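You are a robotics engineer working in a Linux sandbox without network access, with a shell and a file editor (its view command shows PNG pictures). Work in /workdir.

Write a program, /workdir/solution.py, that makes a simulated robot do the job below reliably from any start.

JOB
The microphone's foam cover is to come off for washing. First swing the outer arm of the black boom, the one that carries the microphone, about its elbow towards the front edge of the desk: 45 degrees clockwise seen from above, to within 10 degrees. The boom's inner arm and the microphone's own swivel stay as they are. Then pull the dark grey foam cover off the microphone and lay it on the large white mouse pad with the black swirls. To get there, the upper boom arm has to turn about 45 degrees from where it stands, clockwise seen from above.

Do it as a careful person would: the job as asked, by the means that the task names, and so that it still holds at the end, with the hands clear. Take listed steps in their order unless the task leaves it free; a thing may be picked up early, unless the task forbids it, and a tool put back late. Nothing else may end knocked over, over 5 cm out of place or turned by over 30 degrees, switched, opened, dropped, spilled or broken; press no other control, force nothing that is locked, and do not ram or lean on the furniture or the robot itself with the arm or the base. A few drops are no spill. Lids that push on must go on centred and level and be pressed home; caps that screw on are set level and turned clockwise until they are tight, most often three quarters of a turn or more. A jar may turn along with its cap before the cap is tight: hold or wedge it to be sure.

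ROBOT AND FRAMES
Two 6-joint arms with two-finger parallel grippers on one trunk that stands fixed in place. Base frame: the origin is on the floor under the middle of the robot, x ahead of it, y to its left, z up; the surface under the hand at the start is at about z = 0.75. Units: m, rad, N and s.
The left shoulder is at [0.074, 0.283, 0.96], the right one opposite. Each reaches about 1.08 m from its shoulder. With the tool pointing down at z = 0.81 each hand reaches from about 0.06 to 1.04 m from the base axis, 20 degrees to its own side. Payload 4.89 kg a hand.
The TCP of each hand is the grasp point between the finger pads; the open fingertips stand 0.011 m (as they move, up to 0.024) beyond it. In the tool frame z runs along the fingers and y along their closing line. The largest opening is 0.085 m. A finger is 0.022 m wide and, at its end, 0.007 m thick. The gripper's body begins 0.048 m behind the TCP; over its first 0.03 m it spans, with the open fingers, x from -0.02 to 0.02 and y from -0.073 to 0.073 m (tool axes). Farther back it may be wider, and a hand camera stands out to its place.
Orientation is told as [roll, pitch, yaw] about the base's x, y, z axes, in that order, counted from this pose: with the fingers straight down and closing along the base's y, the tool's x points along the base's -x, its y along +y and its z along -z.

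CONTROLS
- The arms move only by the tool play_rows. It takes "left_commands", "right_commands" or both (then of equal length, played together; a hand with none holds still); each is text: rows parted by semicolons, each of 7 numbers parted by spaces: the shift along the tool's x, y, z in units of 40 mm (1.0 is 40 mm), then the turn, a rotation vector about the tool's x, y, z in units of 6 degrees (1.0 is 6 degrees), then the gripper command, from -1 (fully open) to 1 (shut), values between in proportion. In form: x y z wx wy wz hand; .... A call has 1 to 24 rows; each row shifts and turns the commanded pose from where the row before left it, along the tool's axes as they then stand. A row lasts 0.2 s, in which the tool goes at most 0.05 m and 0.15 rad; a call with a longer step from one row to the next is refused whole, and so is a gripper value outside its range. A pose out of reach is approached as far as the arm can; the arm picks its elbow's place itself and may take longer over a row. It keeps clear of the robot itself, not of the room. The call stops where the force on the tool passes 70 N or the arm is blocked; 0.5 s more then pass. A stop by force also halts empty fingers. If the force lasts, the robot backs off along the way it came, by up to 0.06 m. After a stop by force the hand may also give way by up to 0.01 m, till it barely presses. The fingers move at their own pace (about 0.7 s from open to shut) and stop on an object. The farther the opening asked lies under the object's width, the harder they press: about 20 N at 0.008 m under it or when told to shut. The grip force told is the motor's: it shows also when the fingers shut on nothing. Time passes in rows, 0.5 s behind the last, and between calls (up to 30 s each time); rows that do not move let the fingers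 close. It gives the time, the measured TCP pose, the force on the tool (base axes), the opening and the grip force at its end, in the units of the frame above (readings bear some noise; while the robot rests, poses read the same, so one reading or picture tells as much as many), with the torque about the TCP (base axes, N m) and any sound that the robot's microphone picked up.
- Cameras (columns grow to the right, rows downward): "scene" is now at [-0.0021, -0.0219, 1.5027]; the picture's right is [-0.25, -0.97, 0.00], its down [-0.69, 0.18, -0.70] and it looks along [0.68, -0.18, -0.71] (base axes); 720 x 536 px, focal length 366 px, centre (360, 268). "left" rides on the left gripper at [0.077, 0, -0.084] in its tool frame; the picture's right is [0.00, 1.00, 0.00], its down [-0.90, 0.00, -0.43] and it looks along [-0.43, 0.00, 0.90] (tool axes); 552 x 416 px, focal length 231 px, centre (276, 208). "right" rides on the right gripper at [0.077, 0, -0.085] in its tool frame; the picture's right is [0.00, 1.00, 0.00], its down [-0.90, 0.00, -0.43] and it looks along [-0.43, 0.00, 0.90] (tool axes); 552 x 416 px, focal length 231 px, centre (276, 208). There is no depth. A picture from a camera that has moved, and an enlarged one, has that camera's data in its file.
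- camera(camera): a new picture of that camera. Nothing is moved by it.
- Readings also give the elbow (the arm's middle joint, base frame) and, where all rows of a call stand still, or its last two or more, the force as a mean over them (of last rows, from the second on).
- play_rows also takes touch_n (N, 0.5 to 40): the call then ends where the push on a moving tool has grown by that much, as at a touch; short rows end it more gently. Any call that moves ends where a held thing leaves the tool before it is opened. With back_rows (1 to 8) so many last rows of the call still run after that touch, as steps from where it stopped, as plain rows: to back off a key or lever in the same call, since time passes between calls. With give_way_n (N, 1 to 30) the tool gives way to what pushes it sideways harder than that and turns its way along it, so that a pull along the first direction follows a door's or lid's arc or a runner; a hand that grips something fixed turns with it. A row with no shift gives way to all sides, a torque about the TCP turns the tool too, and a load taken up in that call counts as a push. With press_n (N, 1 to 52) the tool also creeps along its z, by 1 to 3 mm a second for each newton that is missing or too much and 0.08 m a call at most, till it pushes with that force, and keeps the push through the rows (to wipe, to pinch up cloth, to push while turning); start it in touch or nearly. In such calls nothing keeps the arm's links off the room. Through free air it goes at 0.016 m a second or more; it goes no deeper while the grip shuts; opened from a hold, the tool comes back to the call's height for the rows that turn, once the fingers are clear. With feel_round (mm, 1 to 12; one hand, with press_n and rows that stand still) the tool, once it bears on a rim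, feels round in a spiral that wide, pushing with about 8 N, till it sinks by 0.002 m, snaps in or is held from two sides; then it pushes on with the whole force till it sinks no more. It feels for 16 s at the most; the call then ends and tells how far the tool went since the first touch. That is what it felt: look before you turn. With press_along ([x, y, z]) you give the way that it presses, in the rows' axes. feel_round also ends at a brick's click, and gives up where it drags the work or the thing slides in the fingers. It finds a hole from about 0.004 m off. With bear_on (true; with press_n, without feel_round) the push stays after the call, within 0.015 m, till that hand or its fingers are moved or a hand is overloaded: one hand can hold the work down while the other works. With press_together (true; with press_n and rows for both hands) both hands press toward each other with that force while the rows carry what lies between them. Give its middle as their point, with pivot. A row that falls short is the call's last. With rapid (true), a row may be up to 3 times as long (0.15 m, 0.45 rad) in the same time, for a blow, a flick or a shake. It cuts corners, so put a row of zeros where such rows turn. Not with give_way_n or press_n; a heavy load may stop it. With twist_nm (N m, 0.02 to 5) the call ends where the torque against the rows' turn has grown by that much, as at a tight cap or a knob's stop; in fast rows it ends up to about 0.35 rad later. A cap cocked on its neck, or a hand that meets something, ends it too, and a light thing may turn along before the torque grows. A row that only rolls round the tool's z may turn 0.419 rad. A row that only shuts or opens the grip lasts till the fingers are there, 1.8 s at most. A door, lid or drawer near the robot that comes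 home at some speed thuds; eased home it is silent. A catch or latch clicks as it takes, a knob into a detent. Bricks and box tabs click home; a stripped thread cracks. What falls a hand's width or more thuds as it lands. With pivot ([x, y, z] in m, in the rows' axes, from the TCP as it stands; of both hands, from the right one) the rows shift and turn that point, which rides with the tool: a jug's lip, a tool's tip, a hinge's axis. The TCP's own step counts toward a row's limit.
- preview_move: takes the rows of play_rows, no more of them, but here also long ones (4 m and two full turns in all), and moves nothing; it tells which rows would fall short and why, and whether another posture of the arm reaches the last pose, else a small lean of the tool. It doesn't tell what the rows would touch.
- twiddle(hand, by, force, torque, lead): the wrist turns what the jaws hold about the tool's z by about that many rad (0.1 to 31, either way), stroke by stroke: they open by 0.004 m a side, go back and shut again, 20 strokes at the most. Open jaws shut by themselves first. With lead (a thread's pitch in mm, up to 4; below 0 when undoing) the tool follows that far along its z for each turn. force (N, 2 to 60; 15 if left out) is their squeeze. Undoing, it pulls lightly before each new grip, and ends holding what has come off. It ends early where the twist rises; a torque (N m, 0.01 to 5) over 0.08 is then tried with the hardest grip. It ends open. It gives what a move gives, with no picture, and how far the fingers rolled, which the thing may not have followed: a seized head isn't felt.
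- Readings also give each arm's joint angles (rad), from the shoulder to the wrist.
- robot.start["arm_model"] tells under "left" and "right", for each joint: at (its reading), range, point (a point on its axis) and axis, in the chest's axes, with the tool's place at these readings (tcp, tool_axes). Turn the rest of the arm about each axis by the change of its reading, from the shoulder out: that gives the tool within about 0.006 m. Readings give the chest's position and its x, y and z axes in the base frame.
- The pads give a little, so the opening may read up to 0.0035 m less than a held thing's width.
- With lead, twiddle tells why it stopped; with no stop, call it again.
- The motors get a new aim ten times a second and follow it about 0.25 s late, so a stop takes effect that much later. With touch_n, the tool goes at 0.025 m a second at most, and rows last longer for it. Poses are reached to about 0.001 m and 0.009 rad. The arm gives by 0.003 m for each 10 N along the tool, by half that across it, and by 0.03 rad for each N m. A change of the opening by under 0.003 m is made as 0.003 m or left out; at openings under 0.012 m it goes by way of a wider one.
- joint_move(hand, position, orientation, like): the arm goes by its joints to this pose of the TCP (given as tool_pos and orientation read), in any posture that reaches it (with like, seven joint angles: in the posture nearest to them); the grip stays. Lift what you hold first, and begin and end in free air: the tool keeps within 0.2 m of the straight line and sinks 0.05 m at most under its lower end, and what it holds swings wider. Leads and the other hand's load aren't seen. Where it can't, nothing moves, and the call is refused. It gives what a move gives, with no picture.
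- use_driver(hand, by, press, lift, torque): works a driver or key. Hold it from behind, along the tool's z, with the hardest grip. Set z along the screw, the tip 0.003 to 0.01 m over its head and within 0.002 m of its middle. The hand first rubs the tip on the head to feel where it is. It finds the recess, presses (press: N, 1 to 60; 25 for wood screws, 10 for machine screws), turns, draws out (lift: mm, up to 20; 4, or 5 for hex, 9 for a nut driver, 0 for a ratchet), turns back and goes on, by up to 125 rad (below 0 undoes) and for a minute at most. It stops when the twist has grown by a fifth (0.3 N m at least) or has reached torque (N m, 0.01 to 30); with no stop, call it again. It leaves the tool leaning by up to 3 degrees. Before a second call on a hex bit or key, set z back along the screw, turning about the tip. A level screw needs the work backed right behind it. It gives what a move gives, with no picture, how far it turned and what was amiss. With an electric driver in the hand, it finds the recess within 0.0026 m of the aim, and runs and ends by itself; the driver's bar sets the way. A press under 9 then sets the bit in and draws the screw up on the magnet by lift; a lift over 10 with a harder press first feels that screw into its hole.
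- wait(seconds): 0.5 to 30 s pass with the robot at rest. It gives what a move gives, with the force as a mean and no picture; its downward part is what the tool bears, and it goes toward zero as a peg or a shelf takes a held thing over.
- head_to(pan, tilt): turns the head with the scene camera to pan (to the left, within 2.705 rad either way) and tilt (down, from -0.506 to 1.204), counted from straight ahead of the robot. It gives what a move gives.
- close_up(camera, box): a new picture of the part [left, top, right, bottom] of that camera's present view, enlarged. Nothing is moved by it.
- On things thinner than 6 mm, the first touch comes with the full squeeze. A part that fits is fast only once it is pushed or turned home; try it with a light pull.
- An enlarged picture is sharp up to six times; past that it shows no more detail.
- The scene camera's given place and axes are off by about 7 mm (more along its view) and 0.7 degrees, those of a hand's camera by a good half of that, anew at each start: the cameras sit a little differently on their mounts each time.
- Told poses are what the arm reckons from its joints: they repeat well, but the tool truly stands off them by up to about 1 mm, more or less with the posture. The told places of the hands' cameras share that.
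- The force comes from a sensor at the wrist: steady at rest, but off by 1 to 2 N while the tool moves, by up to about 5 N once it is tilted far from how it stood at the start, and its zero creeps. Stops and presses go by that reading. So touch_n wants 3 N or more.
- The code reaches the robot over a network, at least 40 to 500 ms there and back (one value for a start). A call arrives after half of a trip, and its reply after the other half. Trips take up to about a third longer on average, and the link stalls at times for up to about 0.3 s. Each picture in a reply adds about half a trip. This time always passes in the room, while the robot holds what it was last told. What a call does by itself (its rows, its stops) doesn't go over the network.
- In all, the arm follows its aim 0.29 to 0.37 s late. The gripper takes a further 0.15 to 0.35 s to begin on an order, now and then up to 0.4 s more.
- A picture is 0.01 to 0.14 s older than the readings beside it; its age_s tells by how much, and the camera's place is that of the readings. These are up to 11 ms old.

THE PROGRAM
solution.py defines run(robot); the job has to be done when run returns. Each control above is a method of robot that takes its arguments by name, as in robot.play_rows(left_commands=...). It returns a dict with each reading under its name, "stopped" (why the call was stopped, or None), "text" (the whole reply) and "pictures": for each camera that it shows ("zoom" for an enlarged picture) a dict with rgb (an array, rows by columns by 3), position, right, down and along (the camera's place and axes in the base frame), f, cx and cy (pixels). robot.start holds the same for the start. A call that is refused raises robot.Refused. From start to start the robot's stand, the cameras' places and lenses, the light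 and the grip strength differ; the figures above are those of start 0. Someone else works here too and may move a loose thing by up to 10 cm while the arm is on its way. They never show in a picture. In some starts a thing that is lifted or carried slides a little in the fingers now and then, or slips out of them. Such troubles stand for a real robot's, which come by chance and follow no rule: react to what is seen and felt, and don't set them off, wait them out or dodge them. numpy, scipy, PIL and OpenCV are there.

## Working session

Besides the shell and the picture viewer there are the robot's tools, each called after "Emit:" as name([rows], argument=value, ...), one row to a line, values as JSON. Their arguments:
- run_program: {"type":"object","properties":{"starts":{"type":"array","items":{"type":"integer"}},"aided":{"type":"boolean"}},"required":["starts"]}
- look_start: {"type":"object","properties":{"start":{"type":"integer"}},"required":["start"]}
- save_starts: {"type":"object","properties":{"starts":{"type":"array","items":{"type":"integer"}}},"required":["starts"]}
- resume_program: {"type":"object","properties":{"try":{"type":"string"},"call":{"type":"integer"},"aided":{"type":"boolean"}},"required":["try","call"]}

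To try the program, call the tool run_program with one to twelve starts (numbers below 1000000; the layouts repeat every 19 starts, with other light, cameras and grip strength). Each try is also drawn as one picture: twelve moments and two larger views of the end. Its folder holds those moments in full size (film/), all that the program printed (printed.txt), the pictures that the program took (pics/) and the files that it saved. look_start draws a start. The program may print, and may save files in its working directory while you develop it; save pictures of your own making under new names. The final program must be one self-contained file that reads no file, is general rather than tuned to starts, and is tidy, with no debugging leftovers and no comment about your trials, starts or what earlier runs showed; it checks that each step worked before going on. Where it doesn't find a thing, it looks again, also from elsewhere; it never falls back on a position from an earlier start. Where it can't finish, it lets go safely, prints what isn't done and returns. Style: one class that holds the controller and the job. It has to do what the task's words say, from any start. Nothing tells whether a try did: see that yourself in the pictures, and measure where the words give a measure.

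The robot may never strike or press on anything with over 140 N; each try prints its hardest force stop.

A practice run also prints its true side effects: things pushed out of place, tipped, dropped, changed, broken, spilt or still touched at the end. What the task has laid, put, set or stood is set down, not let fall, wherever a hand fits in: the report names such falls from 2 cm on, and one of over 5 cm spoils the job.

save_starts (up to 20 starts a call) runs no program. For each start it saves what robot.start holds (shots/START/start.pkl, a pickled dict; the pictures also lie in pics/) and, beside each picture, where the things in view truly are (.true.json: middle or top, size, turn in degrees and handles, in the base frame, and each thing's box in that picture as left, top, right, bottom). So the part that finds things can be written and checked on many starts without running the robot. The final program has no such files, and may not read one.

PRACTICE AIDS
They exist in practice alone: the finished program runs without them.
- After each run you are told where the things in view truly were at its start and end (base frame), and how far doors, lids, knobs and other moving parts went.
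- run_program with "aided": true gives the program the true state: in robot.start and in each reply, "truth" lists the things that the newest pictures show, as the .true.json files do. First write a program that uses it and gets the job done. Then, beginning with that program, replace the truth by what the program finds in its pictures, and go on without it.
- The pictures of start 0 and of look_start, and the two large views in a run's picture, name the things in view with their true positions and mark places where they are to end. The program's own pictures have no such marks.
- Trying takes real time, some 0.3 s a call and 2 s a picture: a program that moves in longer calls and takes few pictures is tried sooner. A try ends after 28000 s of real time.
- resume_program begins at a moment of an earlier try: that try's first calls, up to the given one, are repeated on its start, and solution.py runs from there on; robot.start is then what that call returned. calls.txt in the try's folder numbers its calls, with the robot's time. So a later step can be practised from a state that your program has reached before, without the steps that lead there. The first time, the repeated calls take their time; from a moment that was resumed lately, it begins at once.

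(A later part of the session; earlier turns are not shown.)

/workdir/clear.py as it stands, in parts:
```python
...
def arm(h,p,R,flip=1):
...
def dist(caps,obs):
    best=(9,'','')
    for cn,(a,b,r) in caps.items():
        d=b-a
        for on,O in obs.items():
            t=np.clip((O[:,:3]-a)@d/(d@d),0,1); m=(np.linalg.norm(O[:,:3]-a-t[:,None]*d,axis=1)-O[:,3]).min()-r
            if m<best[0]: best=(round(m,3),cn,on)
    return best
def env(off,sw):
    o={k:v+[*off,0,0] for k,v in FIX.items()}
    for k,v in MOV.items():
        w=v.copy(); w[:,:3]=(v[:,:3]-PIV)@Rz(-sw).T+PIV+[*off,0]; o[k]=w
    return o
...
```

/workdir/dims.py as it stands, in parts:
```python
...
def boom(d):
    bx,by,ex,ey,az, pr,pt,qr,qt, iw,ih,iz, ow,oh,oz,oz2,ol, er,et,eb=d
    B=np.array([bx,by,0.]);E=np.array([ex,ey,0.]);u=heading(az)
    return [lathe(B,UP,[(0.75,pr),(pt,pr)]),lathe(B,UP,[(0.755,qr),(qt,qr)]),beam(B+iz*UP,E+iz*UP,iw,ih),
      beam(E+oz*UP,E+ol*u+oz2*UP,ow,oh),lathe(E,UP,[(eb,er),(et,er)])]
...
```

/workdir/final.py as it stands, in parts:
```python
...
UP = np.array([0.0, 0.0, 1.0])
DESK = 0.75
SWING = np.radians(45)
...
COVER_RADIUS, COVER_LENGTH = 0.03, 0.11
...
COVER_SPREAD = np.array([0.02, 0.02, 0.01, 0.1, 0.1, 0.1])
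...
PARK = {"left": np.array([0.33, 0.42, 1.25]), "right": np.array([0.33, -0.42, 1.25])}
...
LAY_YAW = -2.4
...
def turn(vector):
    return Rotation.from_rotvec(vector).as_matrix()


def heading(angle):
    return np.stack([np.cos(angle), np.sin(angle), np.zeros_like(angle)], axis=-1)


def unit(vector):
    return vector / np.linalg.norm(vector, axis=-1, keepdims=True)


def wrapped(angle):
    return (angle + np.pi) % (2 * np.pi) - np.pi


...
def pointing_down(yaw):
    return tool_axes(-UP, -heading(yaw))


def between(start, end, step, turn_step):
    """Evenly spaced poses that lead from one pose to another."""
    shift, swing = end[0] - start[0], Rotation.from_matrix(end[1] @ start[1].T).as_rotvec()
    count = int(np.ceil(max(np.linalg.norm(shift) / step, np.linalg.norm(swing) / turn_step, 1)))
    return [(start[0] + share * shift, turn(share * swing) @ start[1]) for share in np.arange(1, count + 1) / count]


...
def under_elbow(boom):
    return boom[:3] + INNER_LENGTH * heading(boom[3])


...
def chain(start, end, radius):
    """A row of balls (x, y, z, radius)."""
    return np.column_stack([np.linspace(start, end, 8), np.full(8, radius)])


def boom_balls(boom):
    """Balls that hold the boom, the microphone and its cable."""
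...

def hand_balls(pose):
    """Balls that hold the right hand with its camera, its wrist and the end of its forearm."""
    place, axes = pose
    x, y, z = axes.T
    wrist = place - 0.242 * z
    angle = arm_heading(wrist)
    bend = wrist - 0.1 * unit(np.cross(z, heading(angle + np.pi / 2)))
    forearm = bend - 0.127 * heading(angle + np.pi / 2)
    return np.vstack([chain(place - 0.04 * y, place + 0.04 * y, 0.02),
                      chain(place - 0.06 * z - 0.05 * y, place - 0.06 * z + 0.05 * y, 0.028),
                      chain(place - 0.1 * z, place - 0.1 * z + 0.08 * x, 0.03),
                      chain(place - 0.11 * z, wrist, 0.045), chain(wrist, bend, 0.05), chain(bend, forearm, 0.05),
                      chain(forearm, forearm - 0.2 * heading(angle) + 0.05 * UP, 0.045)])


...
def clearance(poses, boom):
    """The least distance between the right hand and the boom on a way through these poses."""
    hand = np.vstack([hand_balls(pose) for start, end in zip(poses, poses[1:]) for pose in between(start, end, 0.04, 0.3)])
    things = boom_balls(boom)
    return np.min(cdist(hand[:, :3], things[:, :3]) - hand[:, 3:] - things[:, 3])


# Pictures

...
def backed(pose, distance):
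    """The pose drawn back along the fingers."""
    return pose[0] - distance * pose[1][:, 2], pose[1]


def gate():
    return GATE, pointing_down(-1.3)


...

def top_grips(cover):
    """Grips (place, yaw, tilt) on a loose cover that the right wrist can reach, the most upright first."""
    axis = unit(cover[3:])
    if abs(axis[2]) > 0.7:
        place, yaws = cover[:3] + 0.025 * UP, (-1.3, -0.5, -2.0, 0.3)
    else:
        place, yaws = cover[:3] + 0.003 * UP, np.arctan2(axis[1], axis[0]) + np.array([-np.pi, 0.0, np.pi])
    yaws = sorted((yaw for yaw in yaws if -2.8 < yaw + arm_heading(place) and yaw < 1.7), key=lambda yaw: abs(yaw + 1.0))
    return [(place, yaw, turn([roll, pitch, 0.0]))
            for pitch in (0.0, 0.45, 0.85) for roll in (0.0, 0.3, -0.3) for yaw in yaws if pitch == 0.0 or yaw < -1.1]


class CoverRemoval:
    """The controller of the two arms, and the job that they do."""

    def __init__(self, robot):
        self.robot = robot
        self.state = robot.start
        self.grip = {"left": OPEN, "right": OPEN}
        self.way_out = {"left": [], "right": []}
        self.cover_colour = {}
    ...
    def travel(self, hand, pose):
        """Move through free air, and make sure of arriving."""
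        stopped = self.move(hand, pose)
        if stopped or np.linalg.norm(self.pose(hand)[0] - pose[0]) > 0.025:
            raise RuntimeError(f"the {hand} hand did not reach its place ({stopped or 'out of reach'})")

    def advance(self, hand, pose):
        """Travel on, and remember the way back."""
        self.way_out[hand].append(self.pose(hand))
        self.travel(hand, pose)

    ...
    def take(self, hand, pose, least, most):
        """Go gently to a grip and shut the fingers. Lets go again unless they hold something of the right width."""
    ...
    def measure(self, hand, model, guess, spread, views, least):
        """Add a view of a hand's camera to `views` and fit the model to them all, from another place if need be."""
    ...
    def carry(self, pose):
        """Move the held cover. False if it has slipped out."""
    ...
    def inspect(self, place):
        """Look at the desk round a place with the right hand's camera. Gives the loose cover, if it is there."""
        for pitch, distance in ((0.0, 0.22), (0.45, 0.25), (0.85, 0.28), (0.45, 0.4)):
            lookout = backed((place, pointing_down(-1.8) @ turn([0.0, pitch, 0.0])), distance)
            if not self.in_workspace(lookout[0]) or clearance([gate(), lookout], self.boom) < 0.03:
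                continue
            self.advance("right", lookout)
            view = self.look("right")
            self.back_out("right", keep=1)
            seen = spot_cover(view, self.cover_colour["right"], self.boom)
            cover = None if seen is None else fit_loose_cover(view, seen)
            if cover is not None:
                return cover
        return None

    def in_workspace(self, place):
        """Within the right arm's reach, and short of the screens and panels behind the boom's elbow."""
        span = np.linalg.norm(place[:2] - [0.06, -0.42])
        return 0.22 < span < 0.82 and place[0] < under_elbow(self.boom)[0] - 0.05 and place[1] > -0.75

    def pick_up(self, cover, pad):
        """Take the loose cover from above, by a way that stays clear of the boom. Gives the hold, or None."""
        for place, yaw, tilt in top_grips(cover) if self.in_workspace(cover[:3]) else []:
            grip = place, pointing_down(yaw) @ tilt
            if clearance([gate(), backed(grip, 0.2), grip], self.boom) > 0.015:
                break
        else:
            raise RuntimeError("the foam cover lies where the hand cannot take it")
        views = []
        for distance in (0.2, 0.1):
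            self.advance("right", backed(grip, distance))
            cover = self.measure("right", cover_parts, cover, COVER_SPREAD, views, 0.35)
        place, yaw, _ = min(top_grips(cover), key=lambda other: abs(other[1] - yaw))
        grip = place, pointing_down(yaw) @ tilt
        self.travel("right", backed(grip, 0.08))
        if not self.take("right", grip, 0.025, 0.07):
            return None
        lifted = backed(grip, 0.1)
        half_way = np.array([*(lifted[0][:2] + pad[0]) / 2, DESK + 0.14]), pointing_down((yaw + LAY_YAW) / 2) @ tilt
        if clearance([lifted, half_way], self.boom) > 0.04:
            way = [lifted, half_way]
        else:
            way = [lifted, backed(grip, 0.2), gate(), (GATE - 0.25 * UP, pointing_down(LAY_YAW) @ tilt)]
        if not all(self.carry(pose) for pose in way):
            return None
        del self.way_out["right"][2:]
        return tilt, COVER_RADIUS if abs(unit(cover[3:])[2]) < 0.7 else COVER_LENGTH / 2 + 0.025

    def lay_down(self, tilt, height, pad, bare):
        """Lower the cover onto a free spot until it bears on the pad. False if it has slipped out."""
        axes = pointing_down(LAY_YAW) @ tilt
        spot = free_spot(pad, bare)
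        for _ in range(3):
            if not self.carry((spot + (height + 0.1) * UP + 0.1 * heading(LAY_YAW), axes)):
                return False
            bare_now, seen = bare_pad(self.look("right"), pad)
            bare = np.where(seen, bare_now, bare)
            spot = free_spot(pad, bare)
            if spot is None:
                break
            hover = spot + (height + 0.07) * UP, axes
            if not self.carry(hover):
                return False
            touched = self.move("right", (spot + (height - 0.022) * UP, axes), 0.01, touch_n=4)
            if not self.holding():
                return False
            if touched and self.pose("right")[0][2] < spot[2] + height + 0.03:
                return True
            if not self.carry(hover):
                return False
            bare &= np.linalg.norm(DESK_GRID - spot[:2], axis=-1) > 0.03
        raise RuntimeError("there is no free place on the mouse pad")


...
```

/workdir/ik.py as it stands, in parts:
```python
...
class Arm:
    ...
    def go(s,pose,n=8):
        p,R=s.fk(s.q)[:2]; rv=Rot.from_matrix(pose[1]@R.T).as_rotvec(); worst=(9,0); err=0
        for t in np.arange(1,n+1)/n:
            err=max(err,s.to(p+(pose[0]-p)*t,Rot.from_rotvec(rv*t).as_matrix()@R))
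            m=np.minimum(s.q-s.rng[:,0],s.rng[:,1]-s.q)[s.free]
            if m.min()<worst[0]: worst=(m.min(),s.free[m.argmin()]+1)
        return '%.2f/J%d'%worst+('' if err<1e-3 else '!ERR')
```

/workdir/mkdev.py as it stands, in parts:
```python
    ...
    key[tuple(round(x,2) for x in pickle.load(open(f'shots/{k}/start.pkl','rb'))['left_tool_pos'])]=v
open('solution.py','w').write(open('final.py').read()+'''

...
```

Emit:
run_program(starts=[15,16,17,18], aided=true)

```text
start 15: the program ran to its end; ended at 149 s after 77 calls; force stops 0; side effects: mic foam was dropped, not set down; picture: runs/008_start15/film.png
truly, at the start (base frame, m): upper boom arm middle [0.721, 0.152, 0.902], turned to 0.0 degrees (shut 0.0, open 60.0); foam windscreen middle [0.61, -0.076, 1.011], turned -88.0 degrees; mouse pad surface top [0.71, -0.409, 0.754], turned -90.0 degrees; join call key middle [0.583, 0.401, 1.218], slid to -0.0 (shut 0.0, open 0.002); hand call key middle [0.593, 0.375, 1.194], slid to -0.0 (shut 0.0, open 0.002); mute call key middle [0.583, 0.401, 1.193], slid to -0.0 (shut 0.0, open 0.002); next call key middle [0.593, 0.375, 1.175], slid to -0.0 (shut 0.0, open 0.002); share call key middle [0.584, 0.4, 1.174], slid to -0.0 (shut 0.0, open 0.002); script speed dial middle [0.638, 0.355, 1.245], turned to 200.0 degrees (shut 0.0, open 270.0); fill light dial middle [0.633, 0.349, 1.276], turned to 200.0 degrees (shut 0.0, open 270.0); key light dial middle [0.628, 0.343, 1.307], turned to 200.0 degrees (shut 0.0, open 270.0); key light deck key middle [0.695, 0.317, 1.253], slid to -0.0 (shut 0.0, open 0.002); guest deck key middle [0.691, 0.313, 1.277], slid to -0.0 (shut 0.0, open 0.002); cam on deck key middle [0.699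, 0.322, 1.229], slid to -0.0 (shut 0.0, open 0.002); starting deck key middle [0.687, 0.308, 1.301], slid to -0.0 (shut 0.0, open 0.002); alert deck key middle [0.702, 0.326, 1.206], slid to -0.0 (shut 0.0, open 0.002)
truly, at the end (base frame, m): upper boom arm middle [0.643, 0.277, 0.902], turned to 45.3 degrees (shut 0.0, open 60.0); foam windscreen middle [0.36, 0.125, 0.779], turned -48.0 degrees; mouse pad surface top [0.71, -0.409, 0.754], turned -90.0 degrees; join call key middle [0.583, 0.401, 1.218], slid to -0.0 (shut 0.0, open 0.002); mute call key middle [0.583, 0.401, 1.193], slid to -0.0 (shut 0.0, open 0.002); share call key middle [0.584, 0.4, 1.174], slid to -0.0 (shut 0.0, open 0.002); leave call key middle [0.592, 0.376, 1.219], slid to -0.0 (shut 0.0, open 0.002); hand call key middle [0.593, 0.375, 1.194], slid to -0.0 (shut 0.0, open 0.002); next call key middle [0.593, 0.375, 1.175], slid to -0.0 (shut 0.0, open 0.002); fill light dial middle [0.633, 0.349, 1.276], turned to 200.0 degrees (shut 0.0, open 270.0); key light dial middle [0.628, 0.343, 1.307], turned to 200.0 degrees (shut 0.0, open 270.0); script speed dial middle [0.638, 0.355, 1.245], turned to 200.0 degrees (shut 0.0, open 270.0); stream volume dial middle [0.643, 0.361, 1.214], turned to 200.0 degrees (shut 0.0, open 270.0); alert volume dial middle [0.648, 0.367, 1.183], turned to 200.0 degrees (shut 0.0, open 270.0); guest deck key middle [0.691, 0.313, 1.277], slid to -0.0 (shut 0.0, open 0.002); starting deck key middle [0.687, 0.308, 1.301], slid to -0.0 (shut 0.0, open 0.002)
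truly, parts that move: upper boom arm turns from 0 (shut) to 60 (open) degrees: 0 at the start, 0 to 45.6 on the way, 45.3 at the end; join call key slides from 0 (shut) to 2 (open) mm: -0 at the start, -0 to -0 on the way, -0 at the end; hand call key slides from 0 (shut) to 2 (open) mm: -0 at the start, -0 to -0 on the way, -0 at the end; mute call key slides from 0 (shut) to 2 (open) mm: -0 at the start, -0 to -0 on the way, -0 at the end; next call key slides from 0 (shut) to 2 (open) mm: -0 at the start, -0 to -0 on the way, -0 at the end; share call key slides from 0 (shut) to 2 (open) mm: -0 at the start, -0 to -0 on the way, -0 at the end; script speed dial turns from 0 (shut) to 270 (open) degrees: 200 at the start, 200 to 200 on the way, 200 at the end; fill light dial turns from 0 (shut) to 270 (open) degrees: 200 at the start, 200 to 200 on the way, 200 at the end
Stopped: the right hand did not reach its place (out of reach). Not done: laying the foam cover on the mouse pad.

start 16: the program ran to its end; ended at 209 s after 103 calls; force stops 0; side effects: none; picture: runs/008_start16/film.png
truly, at the start (base frame, m): upper boom arm middle [0.721, 0.152, 0.902], turned to 0.0 degrees (shut 0.0, open 60.0); foam windscreen middle [0.61, -0.075, 1.011], turned -88.0 degrees; mouse pad surface top [0.71, -0.409, 0.754], turned -90.0 degrees; leave call key middle [0.592, 0.376, 1.219], slid to -0.0 (shut 0.0, open 0.002); hand call key middle [0.593, 0.375, 1.194], slid to -0.0 (shut 0.0, open 0.002); join call key middle [0.583, 0.401, 1.218], slid to -0.0 (shut 0.0, open 0.002); mute call key middle [0.583, 0.401, 1.193], slid to -0.0 (shut 0.0, open 0.002); next call key middle [0.593, 0.375, 1.175], slid to -0.0 (shut 0.0, open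 0.002); share call key middle [0.583, 0.4, 1.174], slid to -0.0 (shut 0.0, open 0.002); fill light dial middle [0.633, 0.349, 1.276], turned to 200.0 degrees (shut 0.0, open 270.0); alert volume dial middle [0.648, 0.367, 1.183], turned to 200.0 degrees (shut 0.0, open 270.0); key light dial middle [0.628, 0.343, 1.307], turned to 200.0 degrees (shut 0.0, open 270.0); cam on deck key middle [0.699, 0.322, 1.229], slid to -0.0 (shut 0.0, open 0.002); key light deck key middle [0.695, 0.317, 1.253], slid to -0.0 (shut 0.0, open 0.002); alert deck key middle [0.702, 0.326, 1.206], slid to -0.0 (shut 0.0, open 0.002); guest deck key middle [0.691, 0.313, 1.277], slid to -0.0 (shut 0.0, open 0.002)
truly, at the end (base frame, m): upper boom arm middle [0.644, 0.274, 0.902], turned to 44.6 degrees (shut 0.0, open 60.0); foam windscreen middle [0.644, -0.478, 0.783], turned -47.0 degrees; mouse pad surface top [0.71, -0.409, 0.754], turned -90.0 degrees; join call key middle [0.583, 0.401, 1.218], slid to -0.0 (shut 0.0, open 0.002); mute call key middle [0.583, 0.401, 1.193], slid to -0.0 (shut 0.0, open 0.002); share call key middle [0.583, 0.4, 1.174], slid to -0.0 (shut 0.0, open 0.002); leave call key middle [0.592, 0.376, 1.219], slid to -0.0 (shut 0.0, open 0.002); hand call key middle [0.593, 0.375, 1.194], slid to -0.0 (shut 0.0, open 0.002); next call key middle [0.593, 0.375, 1.175], slid to -0.0 (shut 0.0, open 0.002); fill light dial middle [0.633, 0.349, 1.276], turned to 200.0 degrees (shut 0.0, open 270.0); key light dial middle [0.628, 0.343, 1.307], turned to 200.0 degrees (shut 0.0, open 270.0); script speed dial middle [0.638, 0.355, 1.245], turned to 200.0 degrees (shut 0.0, open 270.0); stream volume dial middle [0.643, 0.361, 1.214], turned to 200.0 degrees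 (shut 0.0, open 270.0); alert volume dial middle [0.648, 0.367, 1.183], turned to 200.0 degrees (shut 0.0, open 270.0); guest deck key middle [0.691, 0.313, 1.277], slid to -0.0 (shut 0.0, open 0.002); starting deck key middle [0.687, 0.308, 1.301], slid to -0.0 (shut 0.0, open 0.002)
truly, parts that move: upper boom arm turns from 0 (shut) to 60 (open) degrees: 0 at the start, 0 to 44.8 on the way, 44.6 at the end; leave call key slides from 0 (shut) to 2 (open) mm: -0 at the start, -0 to -0 on the way, -0 at the end; hand call key slides from 0 (shut) to 2 (open) mm: -0 at the start, -0 to -0 on the way, -0 at the end; join call key slides from 0 (shut) to 2 (open) mm: -0 at the start, -0 to -0 on the way, -0 at the end; mute call key slides from 0 (shut) to 2 (open) mm: -0 at the start, -0 to -0 on the way, -0 at the end; next call key slides from 0 (shut) to 2 (open) mm: -0 at the start, -0 to -0 on the way, -0 at the end; share call key slides from 0 (shut) to 2 (open) mm: -0 at the start, -0 to -0 on the way, -0 at the end; fill light dial turns from 0 (shut) to 270 (open) degrees: 200 at the start, 200 to 200 on the way, 200 at the end
Done: the boom's outer arm is swung, and the foam cover lies on the mouse pad.

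start 17: the program ran to its end; ended at 232 s after 104 calls; force stops 0; side effects: none; picture: runs/008_start17/film.png
truly, at the start (base frame, m): upper boom arm middle [0.721, 0.152, 0.902], turned to 0.0 degrees (shut 0.0, open 60.0); foam windscreen middle [0.61, -0.076, 1.011], turned -88.0 degrees; mouse pad surface top [0.71, -0.409, 0.754], turned -90.0 degrees; next call key middle [0.593, 0.375, 1.175], slid to -0.0 (shut 0.0, open 0.002); alert volume dial middle [0.648, 0.367, 1.183], turned to 200.0 degrees (shut 0.0, open 270.0); cam on deck key middle [0.699, 0.322, 1.229], slid to -0.0 (shut 0.0, open 0.002); key light deck key middle [0.695, 0.317, 1.253], slid to -0.0 (shut 0.0, open 0.002); alert deck key middle [0.702, 0.326, 1.206], slid to -0.0 (shut 0.0, open 0.002); guest deck key middle [0.691, 0.313, 1.277], slid to -0.0 (shut 0.0, open 0.002); starting deck key middle [0.687, 0.308, 1.301], slid to -0.0 (shut 0.0, open 0.002); cam off deck key middle [0.718, 0.307, 1.23], slid to -0.0 (shut 0.0, open 0.002); fill light deck key middle [0.714, 0.302, 1.253], slid to -0.0 (shut 0.0, open 0.002); quiet deck key middle [0.722, 0.311, 1.206], slid to -0.0 (shut 0.0, open 0.002); desk deck key middle [0.711, 0.298, 1.277], slid to -0.0 (shut 0.0, open 0.002); chat deck key middle [0.707, 0.293, 1.301], slid to -0.0 (shut 0.0, open 0.002); script deck key middle [0.738, 0.292, 1.23], slid to -0.0 (shut 0.0, open 0.002)
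truly, at the end (base frame, m): upper boom arm middle [0.644, 0.273, 0.902], turned to 44.2 degrees (shut 0.0, open 60.0); foam windscreen middle [0.64, -0.46, 0.783], turned 132.0 degrees; mouse pad surface top [0.71, -0.409, 0.754], turned -90.0 degrees; join call key middle [0.583, 0.401, 1.218], slid to -0.0 (shut 0.0, open 0.002); mute call key middle [0.583, 0.401, 1.193], slid to -0.0 (shut 0.0, open 0.002); share call key middle [0.584, 0.4, 1.174], slid to -0.0 (shut 0.0, open 0.002); leave call key middle [0.592, 0.376, 1.219], slid to -0.0 (shut 0.0, open 0.002); hand call key middle [0.593, 0.375, 1.194], slid to -0.0 (shut 0.0, open 0.002); next call key middle [0.593, 0.375, 1.175], slid to -0.0 (shut 0.0, open 0.002); fill light dial middle [0.633, 0.349, 1.276], turned to 200.0 degrees (shut 0.0, open 270.0); key light dial middle [0.628, 0.343, 1.307], turned to 200.0 degrees (shut 0.0, open 270.0); script speed dial middle [0.638, 0.355, 1.245], turned to 200.0 degrees (shut 0.0, open 270.0); stream volume dial middle [0.643, 0.361, 1.214], turned to 200.0 degrees (shut 0.0, open 270.0); alert volume dial middle [0.648, 0.367, 1.183], turned to 200.0 degrees (shut 0.0, open 270.0); guest deck key middle [0.691, 0.313, 1.277], slid to -0.0 (shut 0.0, open 0.002); starting deck key middle [0.687, 0.308, 1.301], slid to -0.0 (shut 0.0, open 0.002)
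truly, parts that move: upper boom arm turns from 0 (shut) to 60 (open) degrees: 0 at the start, 0 to 44.3 on the way, 44.2 at the end; next call key slides from 0 (shut) to 2 (open) mm: -0 at the start, -0 to -0 on the way, -0 at the end; alert volume dial turns from 0 (shut) to 270 (open) degrees: 200 at the start, 200 to 200 on the way, 200 at the end; cam on deck key slides from 0 (shut) to 2 (open) mm: -0 at the start, -0 to -0 on the way, -0 at the end; key light deck key slides from 0 (shut) to 2 (open) mm: -0 at the start, -0 to -0 on the way, -0 at the end; alert deck key slides from 0 (shut) to 2 (open) mm: -0 at the start, -0 to -0 on the way, -0 at the end; guest deck key slides from 0 (shut) to 2 (open) mm: -0 at the start, -0 to -0 on the way, -0 at the end; starting deck key slides from 0 (shut) to 2 (open) mm: -0 at the start, -0 to -0 on the way, -0 at the end
Done: the boom's outer arm is swung, and the foam cover lies on the mouse pad.

start 18: the program ran to its end; ended at 180 s after 81 calls; force stops 0; side effects: none; picture: runs/008_start18/film.png
truly, at the start (base frame, m): upper boom arm middle [0.721, 0.152, 0.902], turned to 0.0 degrees (shut 0.0, open 60.0); foam windscreen middle [0.61, -0.076, 1.011], turned -88.0 degrees; mouse pad surface top [0.71, -0.409, 0.754], turned -90.0 degrees; mute call key middle [0.583, 0.401, 1.193], slid to -0.0 (shut 0.0, open 0.002); share call key middle [0.584, 0.4, 1.174], slid to -0.0 (shut 0.0, open 0.002); hand call key middle [0.593, 0.375, 1.194], slid to -0.0 (shut 0.0, open 0.002); next call key middle [0.593, 0.375, 1.175], slid to -0.0 (shut 0.0, open 0.002); stream volume dial middle [0.643, 0.361, 1.214], turned to 200.0 degrees (shut 0.0, open 270.0); alert volume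 dial middle [0.648, 0.367, 1.183], turned to 200.0 degrees (shut 0.0, open 270.0); script speed dial middle [0.638, 0.355, 1.245], turned to 200.0 degrees (shut 0.0, open 270.0); fill light dial middle [0.633, 0.349, 1.276], turned to 200.0 degrees (shut 0.0, open 270.0); key light dial middle [0.628, 0.343, 1.307], turned to 200.0 degrees (shut 0.0, open 270.0); alert deck key middle [0.702, 0.326, 1.206], slid to -0.0 (shut 0.0, open 0.002); go live deck key middle [0.706, 0.331, 1.182], slid to -0.0 (shut 0.0, open 0.002); cam on deck key middle [0.699, 0.322, 1.229], slid to -0.0 (shut 0.0, open 0.002); key light deck key middle [0.695, 0.317, 1.253], slid to -0.0 (shut 0.0, open 0.002)
truly, at the end (base frame, m): upper boom arm middle [0.644, 0.273, 0.902], turned to 44.3 degrees (shut 0.0, open 60.0); foam windscreen middle [0.628, -0.467, 0.783], turned 132.0 degrees; mouse pad surface top [0.71, -0.409, 0.754], turned -90.0 degrees; join call key middle [0.583, 0.401, 1.218], slid to -0.0 (shut 0.0, open 0.002); mute call key middle [0.583, 0.401, 1.193], slid to -0.0 (shut 0.0, open 0.002); share call key middle [0.584, 0.4, 1.174], slid to -0.0 (shut 0.0, open 0.002); leave call key middle [0.592, 0.376, 1.219], slid to -0.0 (shut 0.0, open 0.002); hand call key middle [0.593, 0.375, 1.194], slid to -0.0 (shut 0.0, open 0.002); next call key middle [0.593, 0.375, 1.175], slid to -0.0 (shut 0.0, open 0.002); fill light dial middle [0.633, 0.349, 1.276], turned to 200.0 degrees (shut 0.0, open 270.0); key light dial middle [0.628, 0.343, 1.307], turned to 200.0 degrees (shut 0.0, open 270.0); script speed dial middle [0.638, 0.355, 1.245], turned to 200.0 degrees (shut 0.0, open 270.0); stream volume dial middle [0.643, 0.361, 1.214], turned to 200.0 degrees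 (shut 0.0, open 270.0); alert volume dial middle [0.648, 0.367, 1.183], turned to 200.0 degrees (shut 0.0, open 270.0); guest deck key middle [0.691, 0.313, 1.277], slid to -0.0 (shut 0.0, open 0.002); starting deck key middle [0.687, 0.308, 1.301], slid to -0.0 (shut 0.0, open 0.002)
truly, parts that move: upper boom arm turns from 0 (shut) to 60 (open) degrees: 0 at the start, 0 to 44.4 on the way, 44.3 at the end; mute call key slides from 0 (shut) to 2 (open) mm: -0 at the start, -0 to -0 on the way, -0 at the end; share call key slides from 0 (shut) to 2 (open) mm: -0 at the start, -0 to -0 on the way, -0 at the end; hand call key slides from 0 (shut) to 2 (open) mm: -0 at the start, -0 to -0 on the way, -0 at the end; next call key slides from 0 (shut) to 2 (open) mm: -0 at the start, -0 to -0 on the way, -0 at the end; stream volume dial turns from 0 (shut) to 270 (open) degrees: 200 at the start, 200 to 200 on the way, 200 at the end; alert volume dial turns from 0 (shut) to 270 (open) degrees: 200 at the start, 200 to 200 on the way, 200 at the end; script speed dial turns from 0 (shut) to 270 (open) degrees: 200 at the start, 200 to 200 on the way, 200 at the end
Done: the boom's outer arm is swung, and the foam cover lies on the mouse pad.
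```

```bash
cd /workdir && for s in 16 17 18; do echo == $s; grep -A12 DROP runs/008_start$s/log.txt | grep -E "DROP|cam" | cut -c1-90; done; echo == 15; awk '/DROP/{n++} n>=2' runs/008_start15/log.txt | cut -c1-110
```

```text
== 16
DROP 92.8 [0.3942, 0.0924, 1.1231]
cam scene [([0.343, -0.019, 0.779], 90, 13.0)]
cam scene [([0.343, -0.019, 0.779], 90, 13.0)]
cam right [([0.343, -0.019, 0.779], 90, 13.0)]
DROP 138.3 [0.5141, -0.2109, 0.8883]
cam scene [([0.448, -0.143, 0.779], 90, 2.0)]
cam scene [([0.448, -0.143, 0.779], 90, 2.0)]
cam right [([0.448, -0.143, 0.779], 90, 2.0)]
== 17
DROP 105.8 [0.4472, -0.0601, 1.0068]
cam scene [([0.535, -0.012, 0.779], 90, 4.0)]
cam scene [([0.535, -0.012, 0.779], 90, 4.0)]
cam right [([0.535, -0.012, 0.779], 90, 4.0)]
DROP 159.2 [0.6019, -0.4205, 0.8868]
cam scene [([0.503, -0.299, 0.783], 90, 152.0)]
cam scene [([0.503, -0.299, 0.783], 90, 152.0)]
cam right [([0.503, -0.299, 0.783], 90, 152.0)]
== 18
DROP 107.5 [0.5444, -0.4701, 0.8823]
cam scene [([0.526, -0.387, 0.783], 90, 134.0)]
cam scene [([0.526, -0.387, 0.783], 90, 134.0)]
cam right [([0.526, -0.387, 0.783], 90, 134.0)]
== 15
DROP 115.3 [0.3779, 0.1457, 1.1303]
r 117.2 [0.3779, 0.1457, 1.1303] [0.803, 1.065, -1.238] 0.0 
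r 118.8 [0.3779, 0.1457, 1.1303] [0.803, 1.065, -1.238] 0.0852 
r 120.0 [0.3301, 0.066, 1.1639] [0.806, 1.066, -1.234] 0.0852 
r 123.4 [0.4199, -0.2516, 1.1512] [-0.002, -0.004, -1.302] 0.0852 
r 126.7 [0.3302, -0.4175, 1.251] [0.0, -0.003, 0.005] 0.0852 
cam scene [([0.36, 0.125, 0.779], 90, -48.0)]
cam scene [([0.36, 0.125, 0.779], 90, -48.0)]
r 133.0 [0.4192, -0.2505, 1.1503] [-0.005, 0.002, -1.302] 0.0852 
r 135.7 [0.353, 0.0274, 1.0045] [0.005, 0.445, -1.796] 0.0852 
cam right [([0.36, 0.125, 0.779], 90, -48.0)]
r 138.4 [0.42, -0.2512, 1.1489] [-0.007, 0.009, -1.306] 0.0852 
r 142.8 [0.2744, -0.0092, 0.9522] [0.096, 0.722, -2.225] 0.0852 
r 146.0 [0.4207, -0.2516, 1.1479] [-0.007, 0.014, -1.302] 0.0852 
r 149.3 [0.3304, -0.416, 1.2512] [-0.005, 0.0, 0.0] 0.0852 
```

```bash
cd /workdir && python3 - <<'EOF'
s=open('final.py').read()
def rep(a,b):
    global s
    assert s.count(a)==1,(a,s.count(a))
    s=s.replace(a,b)
a=s.index('def hand_balls(pose):'); b=s.index('# Pictures')
s=s[:a]+'''def right_wrist(pose):
    """The right wrist's three joints from the hand inwards, and the level direction in which the arm reaches out."""
    wrist = pose[0] - 0.242 * pose[1][:, 2]
    span = (wrist - RIGHT_SHOULDER)[:2]
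    out = heading(np.arctan2(span[1], span[0]) - np.arcsin(min(0.134 / np.linalg.norm(span), 1.0)))
    bend = wrist - 0.1 * unit(np.cross(pose[1][:, 2], np.cross(UP, out)))
    return wrist, bend, bend - 0.127 * np.cross(UP, out), out


def in_reach(pose):
    """Whether the right arm gets there without stretching out, folding up or winding its wrist to the limit."""
    wrist, bend, forearm, _ = right_wrist(pose)
    x, y, _ = (wrist - bend) @ pose[1]
    return abs(np.arctan2(y, -x)) < 2.9 and 0.15 < np.linalg.norm(forearm - RIGHT_SHOULDER) < 0.8


def hand_balls(pose):
    """Balls that hold the right hand with its camera, its wrist and the end of its forearm."""
    place, (x, y, z) = pose[0], pose[1].T
    wrist, bend, forearm, out = right_wrist(pose)
    return np.vstack([chain(place - 0.04 * y, place + 0.04 * y, 0.02),
                      chain(place - 0.06 * z - 0.05 * y, place - 0.06 * z + 0.05 * y, 0.028),
                      chain(place - 0.1 * z, place - 0.1 * z + 0.08 * x, 0.03),
                      chain(place - 0.11 * z, wrist, 0.045), chain(wrist, bend, 0.05), chain(bend, forearm, 0.05),
                      chain(forearm, forearm - 0.2 * out + 0.05 * UP, 0.045)])


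def is_free(way, boom, margin):
    """Whether the right hand can go through these poses, clear of the boom and of the screens and panels behind it."""
    poses = [pose for start, end in zip(way, way[1:]) for pose in between(start, end, 0.04, 0.3)]
    if not all(in_reach(pose) for pose in poses):
        return False
    hand, things = np.vstack([hand_balls(pose) for pose in poses]), boom_balls(boom)
    ahead, left = (hand[:, :2] + hand[:, 3:] - under_elbow(boom)[:2]).T
    behind = (ahead > 0.03) | ((ahead > -0.27) & (left > -0.11) & (hand[:, 2] > DESK + 0.14))
    return not behind.any() and np.min(cdist(hand[:, :3], things[:, :3]) - hand[:, 3:] - things[:, 3]) > margin


'''+s[b:]
rep('''GATE = ''','''RIGHT_SHOULDER = np.array([0.06, -0.42, 0.96])
GATE = ''')
a=s.index('def top_grips(cover):'); b=s.index('class CoverRemoval')
s=s[:a]+'''def top_grip(cover, yaw, tilt):
    """The right hand over a loose cover, across it at the yaw nearest to the one given."""
    if is_standing(cover):
        return cover[:3] + 0.025 * UP, pointing_down(yaw) @ tilt
    yaw += wrapped(2 * (np.arctan2(cover[4], cover[3]) - yaw)) / 2
    return cover[:3] + 0.003 * UP, pointing_down(yaw) @ tilt


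def is_standing(cover):
    return abs(unit(cover[3:])[2]) > 0.7


def plan_top_grip(cover, boom):
    """The yaw and tilt of the most upright grip on a loose cover that the hand is free to reach; None if there is none."""
    yaws = np.array([-1.3, -0.5, -2.0, 0.3]) if is_standing(cover) else np.arctan2(cover[4], cover[3]) + np.pi * np.arange(-1, 2)
    yaws = sorted(yaws[(yaws > -3.0) & (yaws < 1.8)], key=lambda yaw: abs(yaw + 1.0))
    for pitch in (0.0, 0.45, -0.45, 0.85):
        for roll in (0.0, 0.3, -0.3):
            for yaw in yaws:
                tilt = turn([roll, 0.0, 0.0]) @ turn([0.0, pitch, 0.0])
                grip = top_grip(cover, yaw, tilt)
                if is_free([gate(), backed(grip, 0.2), grip], boom, 0.012):
                    return yaw, tilt
    return None


'''+s[b:]
rep('''            if not self.in_workspace(lookout[0]) or clearance([gate(), lookout], self.boom) < 0.03:
''','''            if not is_free([gate(), lookout], self.boom, 0.03):
''')
a=s.index('    def in_workspace('); b=s.index('    def lay_down(')
s=s[:a]+'''    def pick_up(self, cover, pad):
        """Take the loose cover from above, by a way that stays clear of the boom. Gives the hold, or None."""
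        plan = plan_top_grip(cover, self.boom)
        if plan is None:
            raise RuntimeError("the foam cover lies where the hand cannot take it")
        yaw, tilt = plan
        views = []
        for distance in (0.2, 0.1):
            self.advance("right", backed(top_grip(cover, yaw, tilt), distance))
            cover = self.measure("right", cover_parts, cover, COVER_SPREAD, views, 0.35)
        grip = top_grip(cover, yaw, tilt)
        self.travel("right", backed(grip, 0.08))
        if not self.take("right", grip, 0.025, 0.07):
            return None
        lifted = backed(grip, 0.1)
        half_way = np.array([*(lifted[0][:2] + pad[0]) / 2, DESK + 0.15]), pointing_down((yaw + LAY_YAW) / 2) @ tilt
        way = [lifted, half_way]
        if not is_free(way, self.boom, 0.04):
            way = [lifted, backed(grip, 0.2), gate(), (GATE - 0.25 * UP, pointing_down(-1.8) @ tilt)]
        if not all(self.carry(pose) for pose in way):
            return None
        del self.way_out["right"][2:]
        return tilt, COVER_LENGTH / 2 + 0.025 if is_standing(cover) else COVER_RADIUS

'''+s[b:]
open('final.py','w').write(s)
EOF
cat > t11.py <<'EOF'
from ik import *
from final import *
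import clear,sys
off=[(0,0),(-.05,.1)][int(sys.argv[1])]
g=np.array([.685+off[0],.438+off[1],.75,np.radians(-42.7),np.radians(-170.7)])
E=clear.env(off,SWING); bad=0; worst=(9,)
A=Arm('right'); A.go((PARK['right'],pointing_down(0))); A.go(gate()); q0=A.q.copy()
print('y:   ',' '.join('%4.0f'%(y*100) for y in np.r_[.35:0:-.05,0:-.7:-.15]))
for x in np.r_[.3:.62:.06,.7,.8]:
    row=''
    for y in np.r_[.35:0:-.05,0:-.7:-.15]:
        n=0;look=0
        c=np.array([x+off[0],y+off[1],.78])
        for pitch,d in ((0.0, 0.22), (0.45, 0.25), (0.85, 0.28), (0.45, 0.4)):
            lo=backed((c, pointing_down(-1.8) @ turn([0.0, pitch, 0.0])), d)
            if is_free([gate(),lo],g,.03):
                look+=1; A.q=q0.copy(); r=A.go(lo,5)
                if r[0]=='-' or 'ERR' in r: print('LOOK',c,pitch,r)
        for a in np.radians([-75,-45,-15,15,45,75]):
            cov=np.r_[c,heading(a)]; p=plan_top_grip(cov,g)
            if p is None: continue
            n+=1; gr=top_grip(cov,*p); A.q=q0.copy(); r=[A.go(backed(gr,.2),5),A.go(gr,2)]
            if any(k[0]=='-' or 'ERR' in k for k in r): bad+=1; print('BAD',c,np.degrees(a),p[0],r)
            for pose in between(gate(),backed(gr,.2),.06,.5)+[backed(gr,.1),gr]:
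                dd=clear.dist(clear.arm('right',*pose)[0],E)
                if dd[0]<worst[0]: worst=dd+(c,)
        row+='  %d/%d'%(n,look)
    print('%.2f '%x,row)
print(bad,worst)
EOF
python3 t11.py 0 > o0.txt & python3 t11.py 1 > o1.txt; wait; cut -c1-130 o0.txt | head -30;  cut -c1-130 o1.txt | head -30
```

```text
y:      35   30   25   20   15   10    5    0  -15  -30  -45  -60
0.30    6/3  6/3  6/3  6/4  6/4  6/3  6/4  6/4  6/4  6/4  6/4  6/4
0.36    5/2  5/2  6/2  6/3  6/3  6/3  6/4  6/4  6/4  6/4  6/4  6/4
0.42    2/1  2/1  4/2  5/2  5/3  6/3  6/3  6/3  6/4  6/4  6/4  6/4
0.48    0/1  0/1  0/1  0/2  0/3  0/3  6/3  6/4  6/4  6/4  6/4  6/4
0.54    0/1  0/1  0/1  0/2  0/2  2/3  6/3  6/4  6/4  6/4  6/4  6/4
0.60    0/0  0/1  0/1  0/2  0/3  4/3  6/3  6/4  6/4  6/4  6/4  6/4
0.70    0/0  0/0  0/2  0/2  1/3  6/3  6/3  6/4  6/4  6/4  6/4  6/4
0.80    0/0  0/1  0/2  0/2  1/3  6/3  6/3  6/4  6/4  6/4  6/4  6/3
0 (np.float64(0.001), 'body', 'mic', array([0.54, 0.05, 0.78]))
y:      35   30   25   20   15   10    5    0  -15  -30  -45  -60
LOOK [ 0.25 -0.05  0.78] 0.85 -49.80/J5!ERR
0.30    6/0  6/0  6/2  6/3  6/3  6/4  6/3  6/3  6/4  6/4  6/4  6/4
0.36    4/1  5/2  5/2  6/3  6/3  6/3  6/4  6/4  6/4  6/4  6/4  6/4
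0.42    0/1  1/1  4/2  4/2  5/3  6/3  6/3  6/3  6/4  6/4  6/4  6/4
0.48    0/1  0/1  0/1  0/2  0/3  0/3  6/3  6/4  6/4  6/4  6/4  6/4
0.54    0/1  0/1  0/1  0/2  0/2  2/3  6/3  6/4  6/4  6/4  6/4  6/4
0.60    0/0  0/1  0/1  0/2  0/3  4/3  6/3  6/4  6/4  6/4  6/4  6/4
0.70    0/0  0/0  0/2  0/2  1/3  6/3  6/3  6/4  6/4  6/4  6/4  6/4
0.80    0/0  0/1  0/2  0/2  1/3  6/3  6/3  6/3  6/4  6/4  6/4  6/4
0 (np.float64(0.001), 'body', 'mic', array([0.49, 0.15, 0.78]))
```

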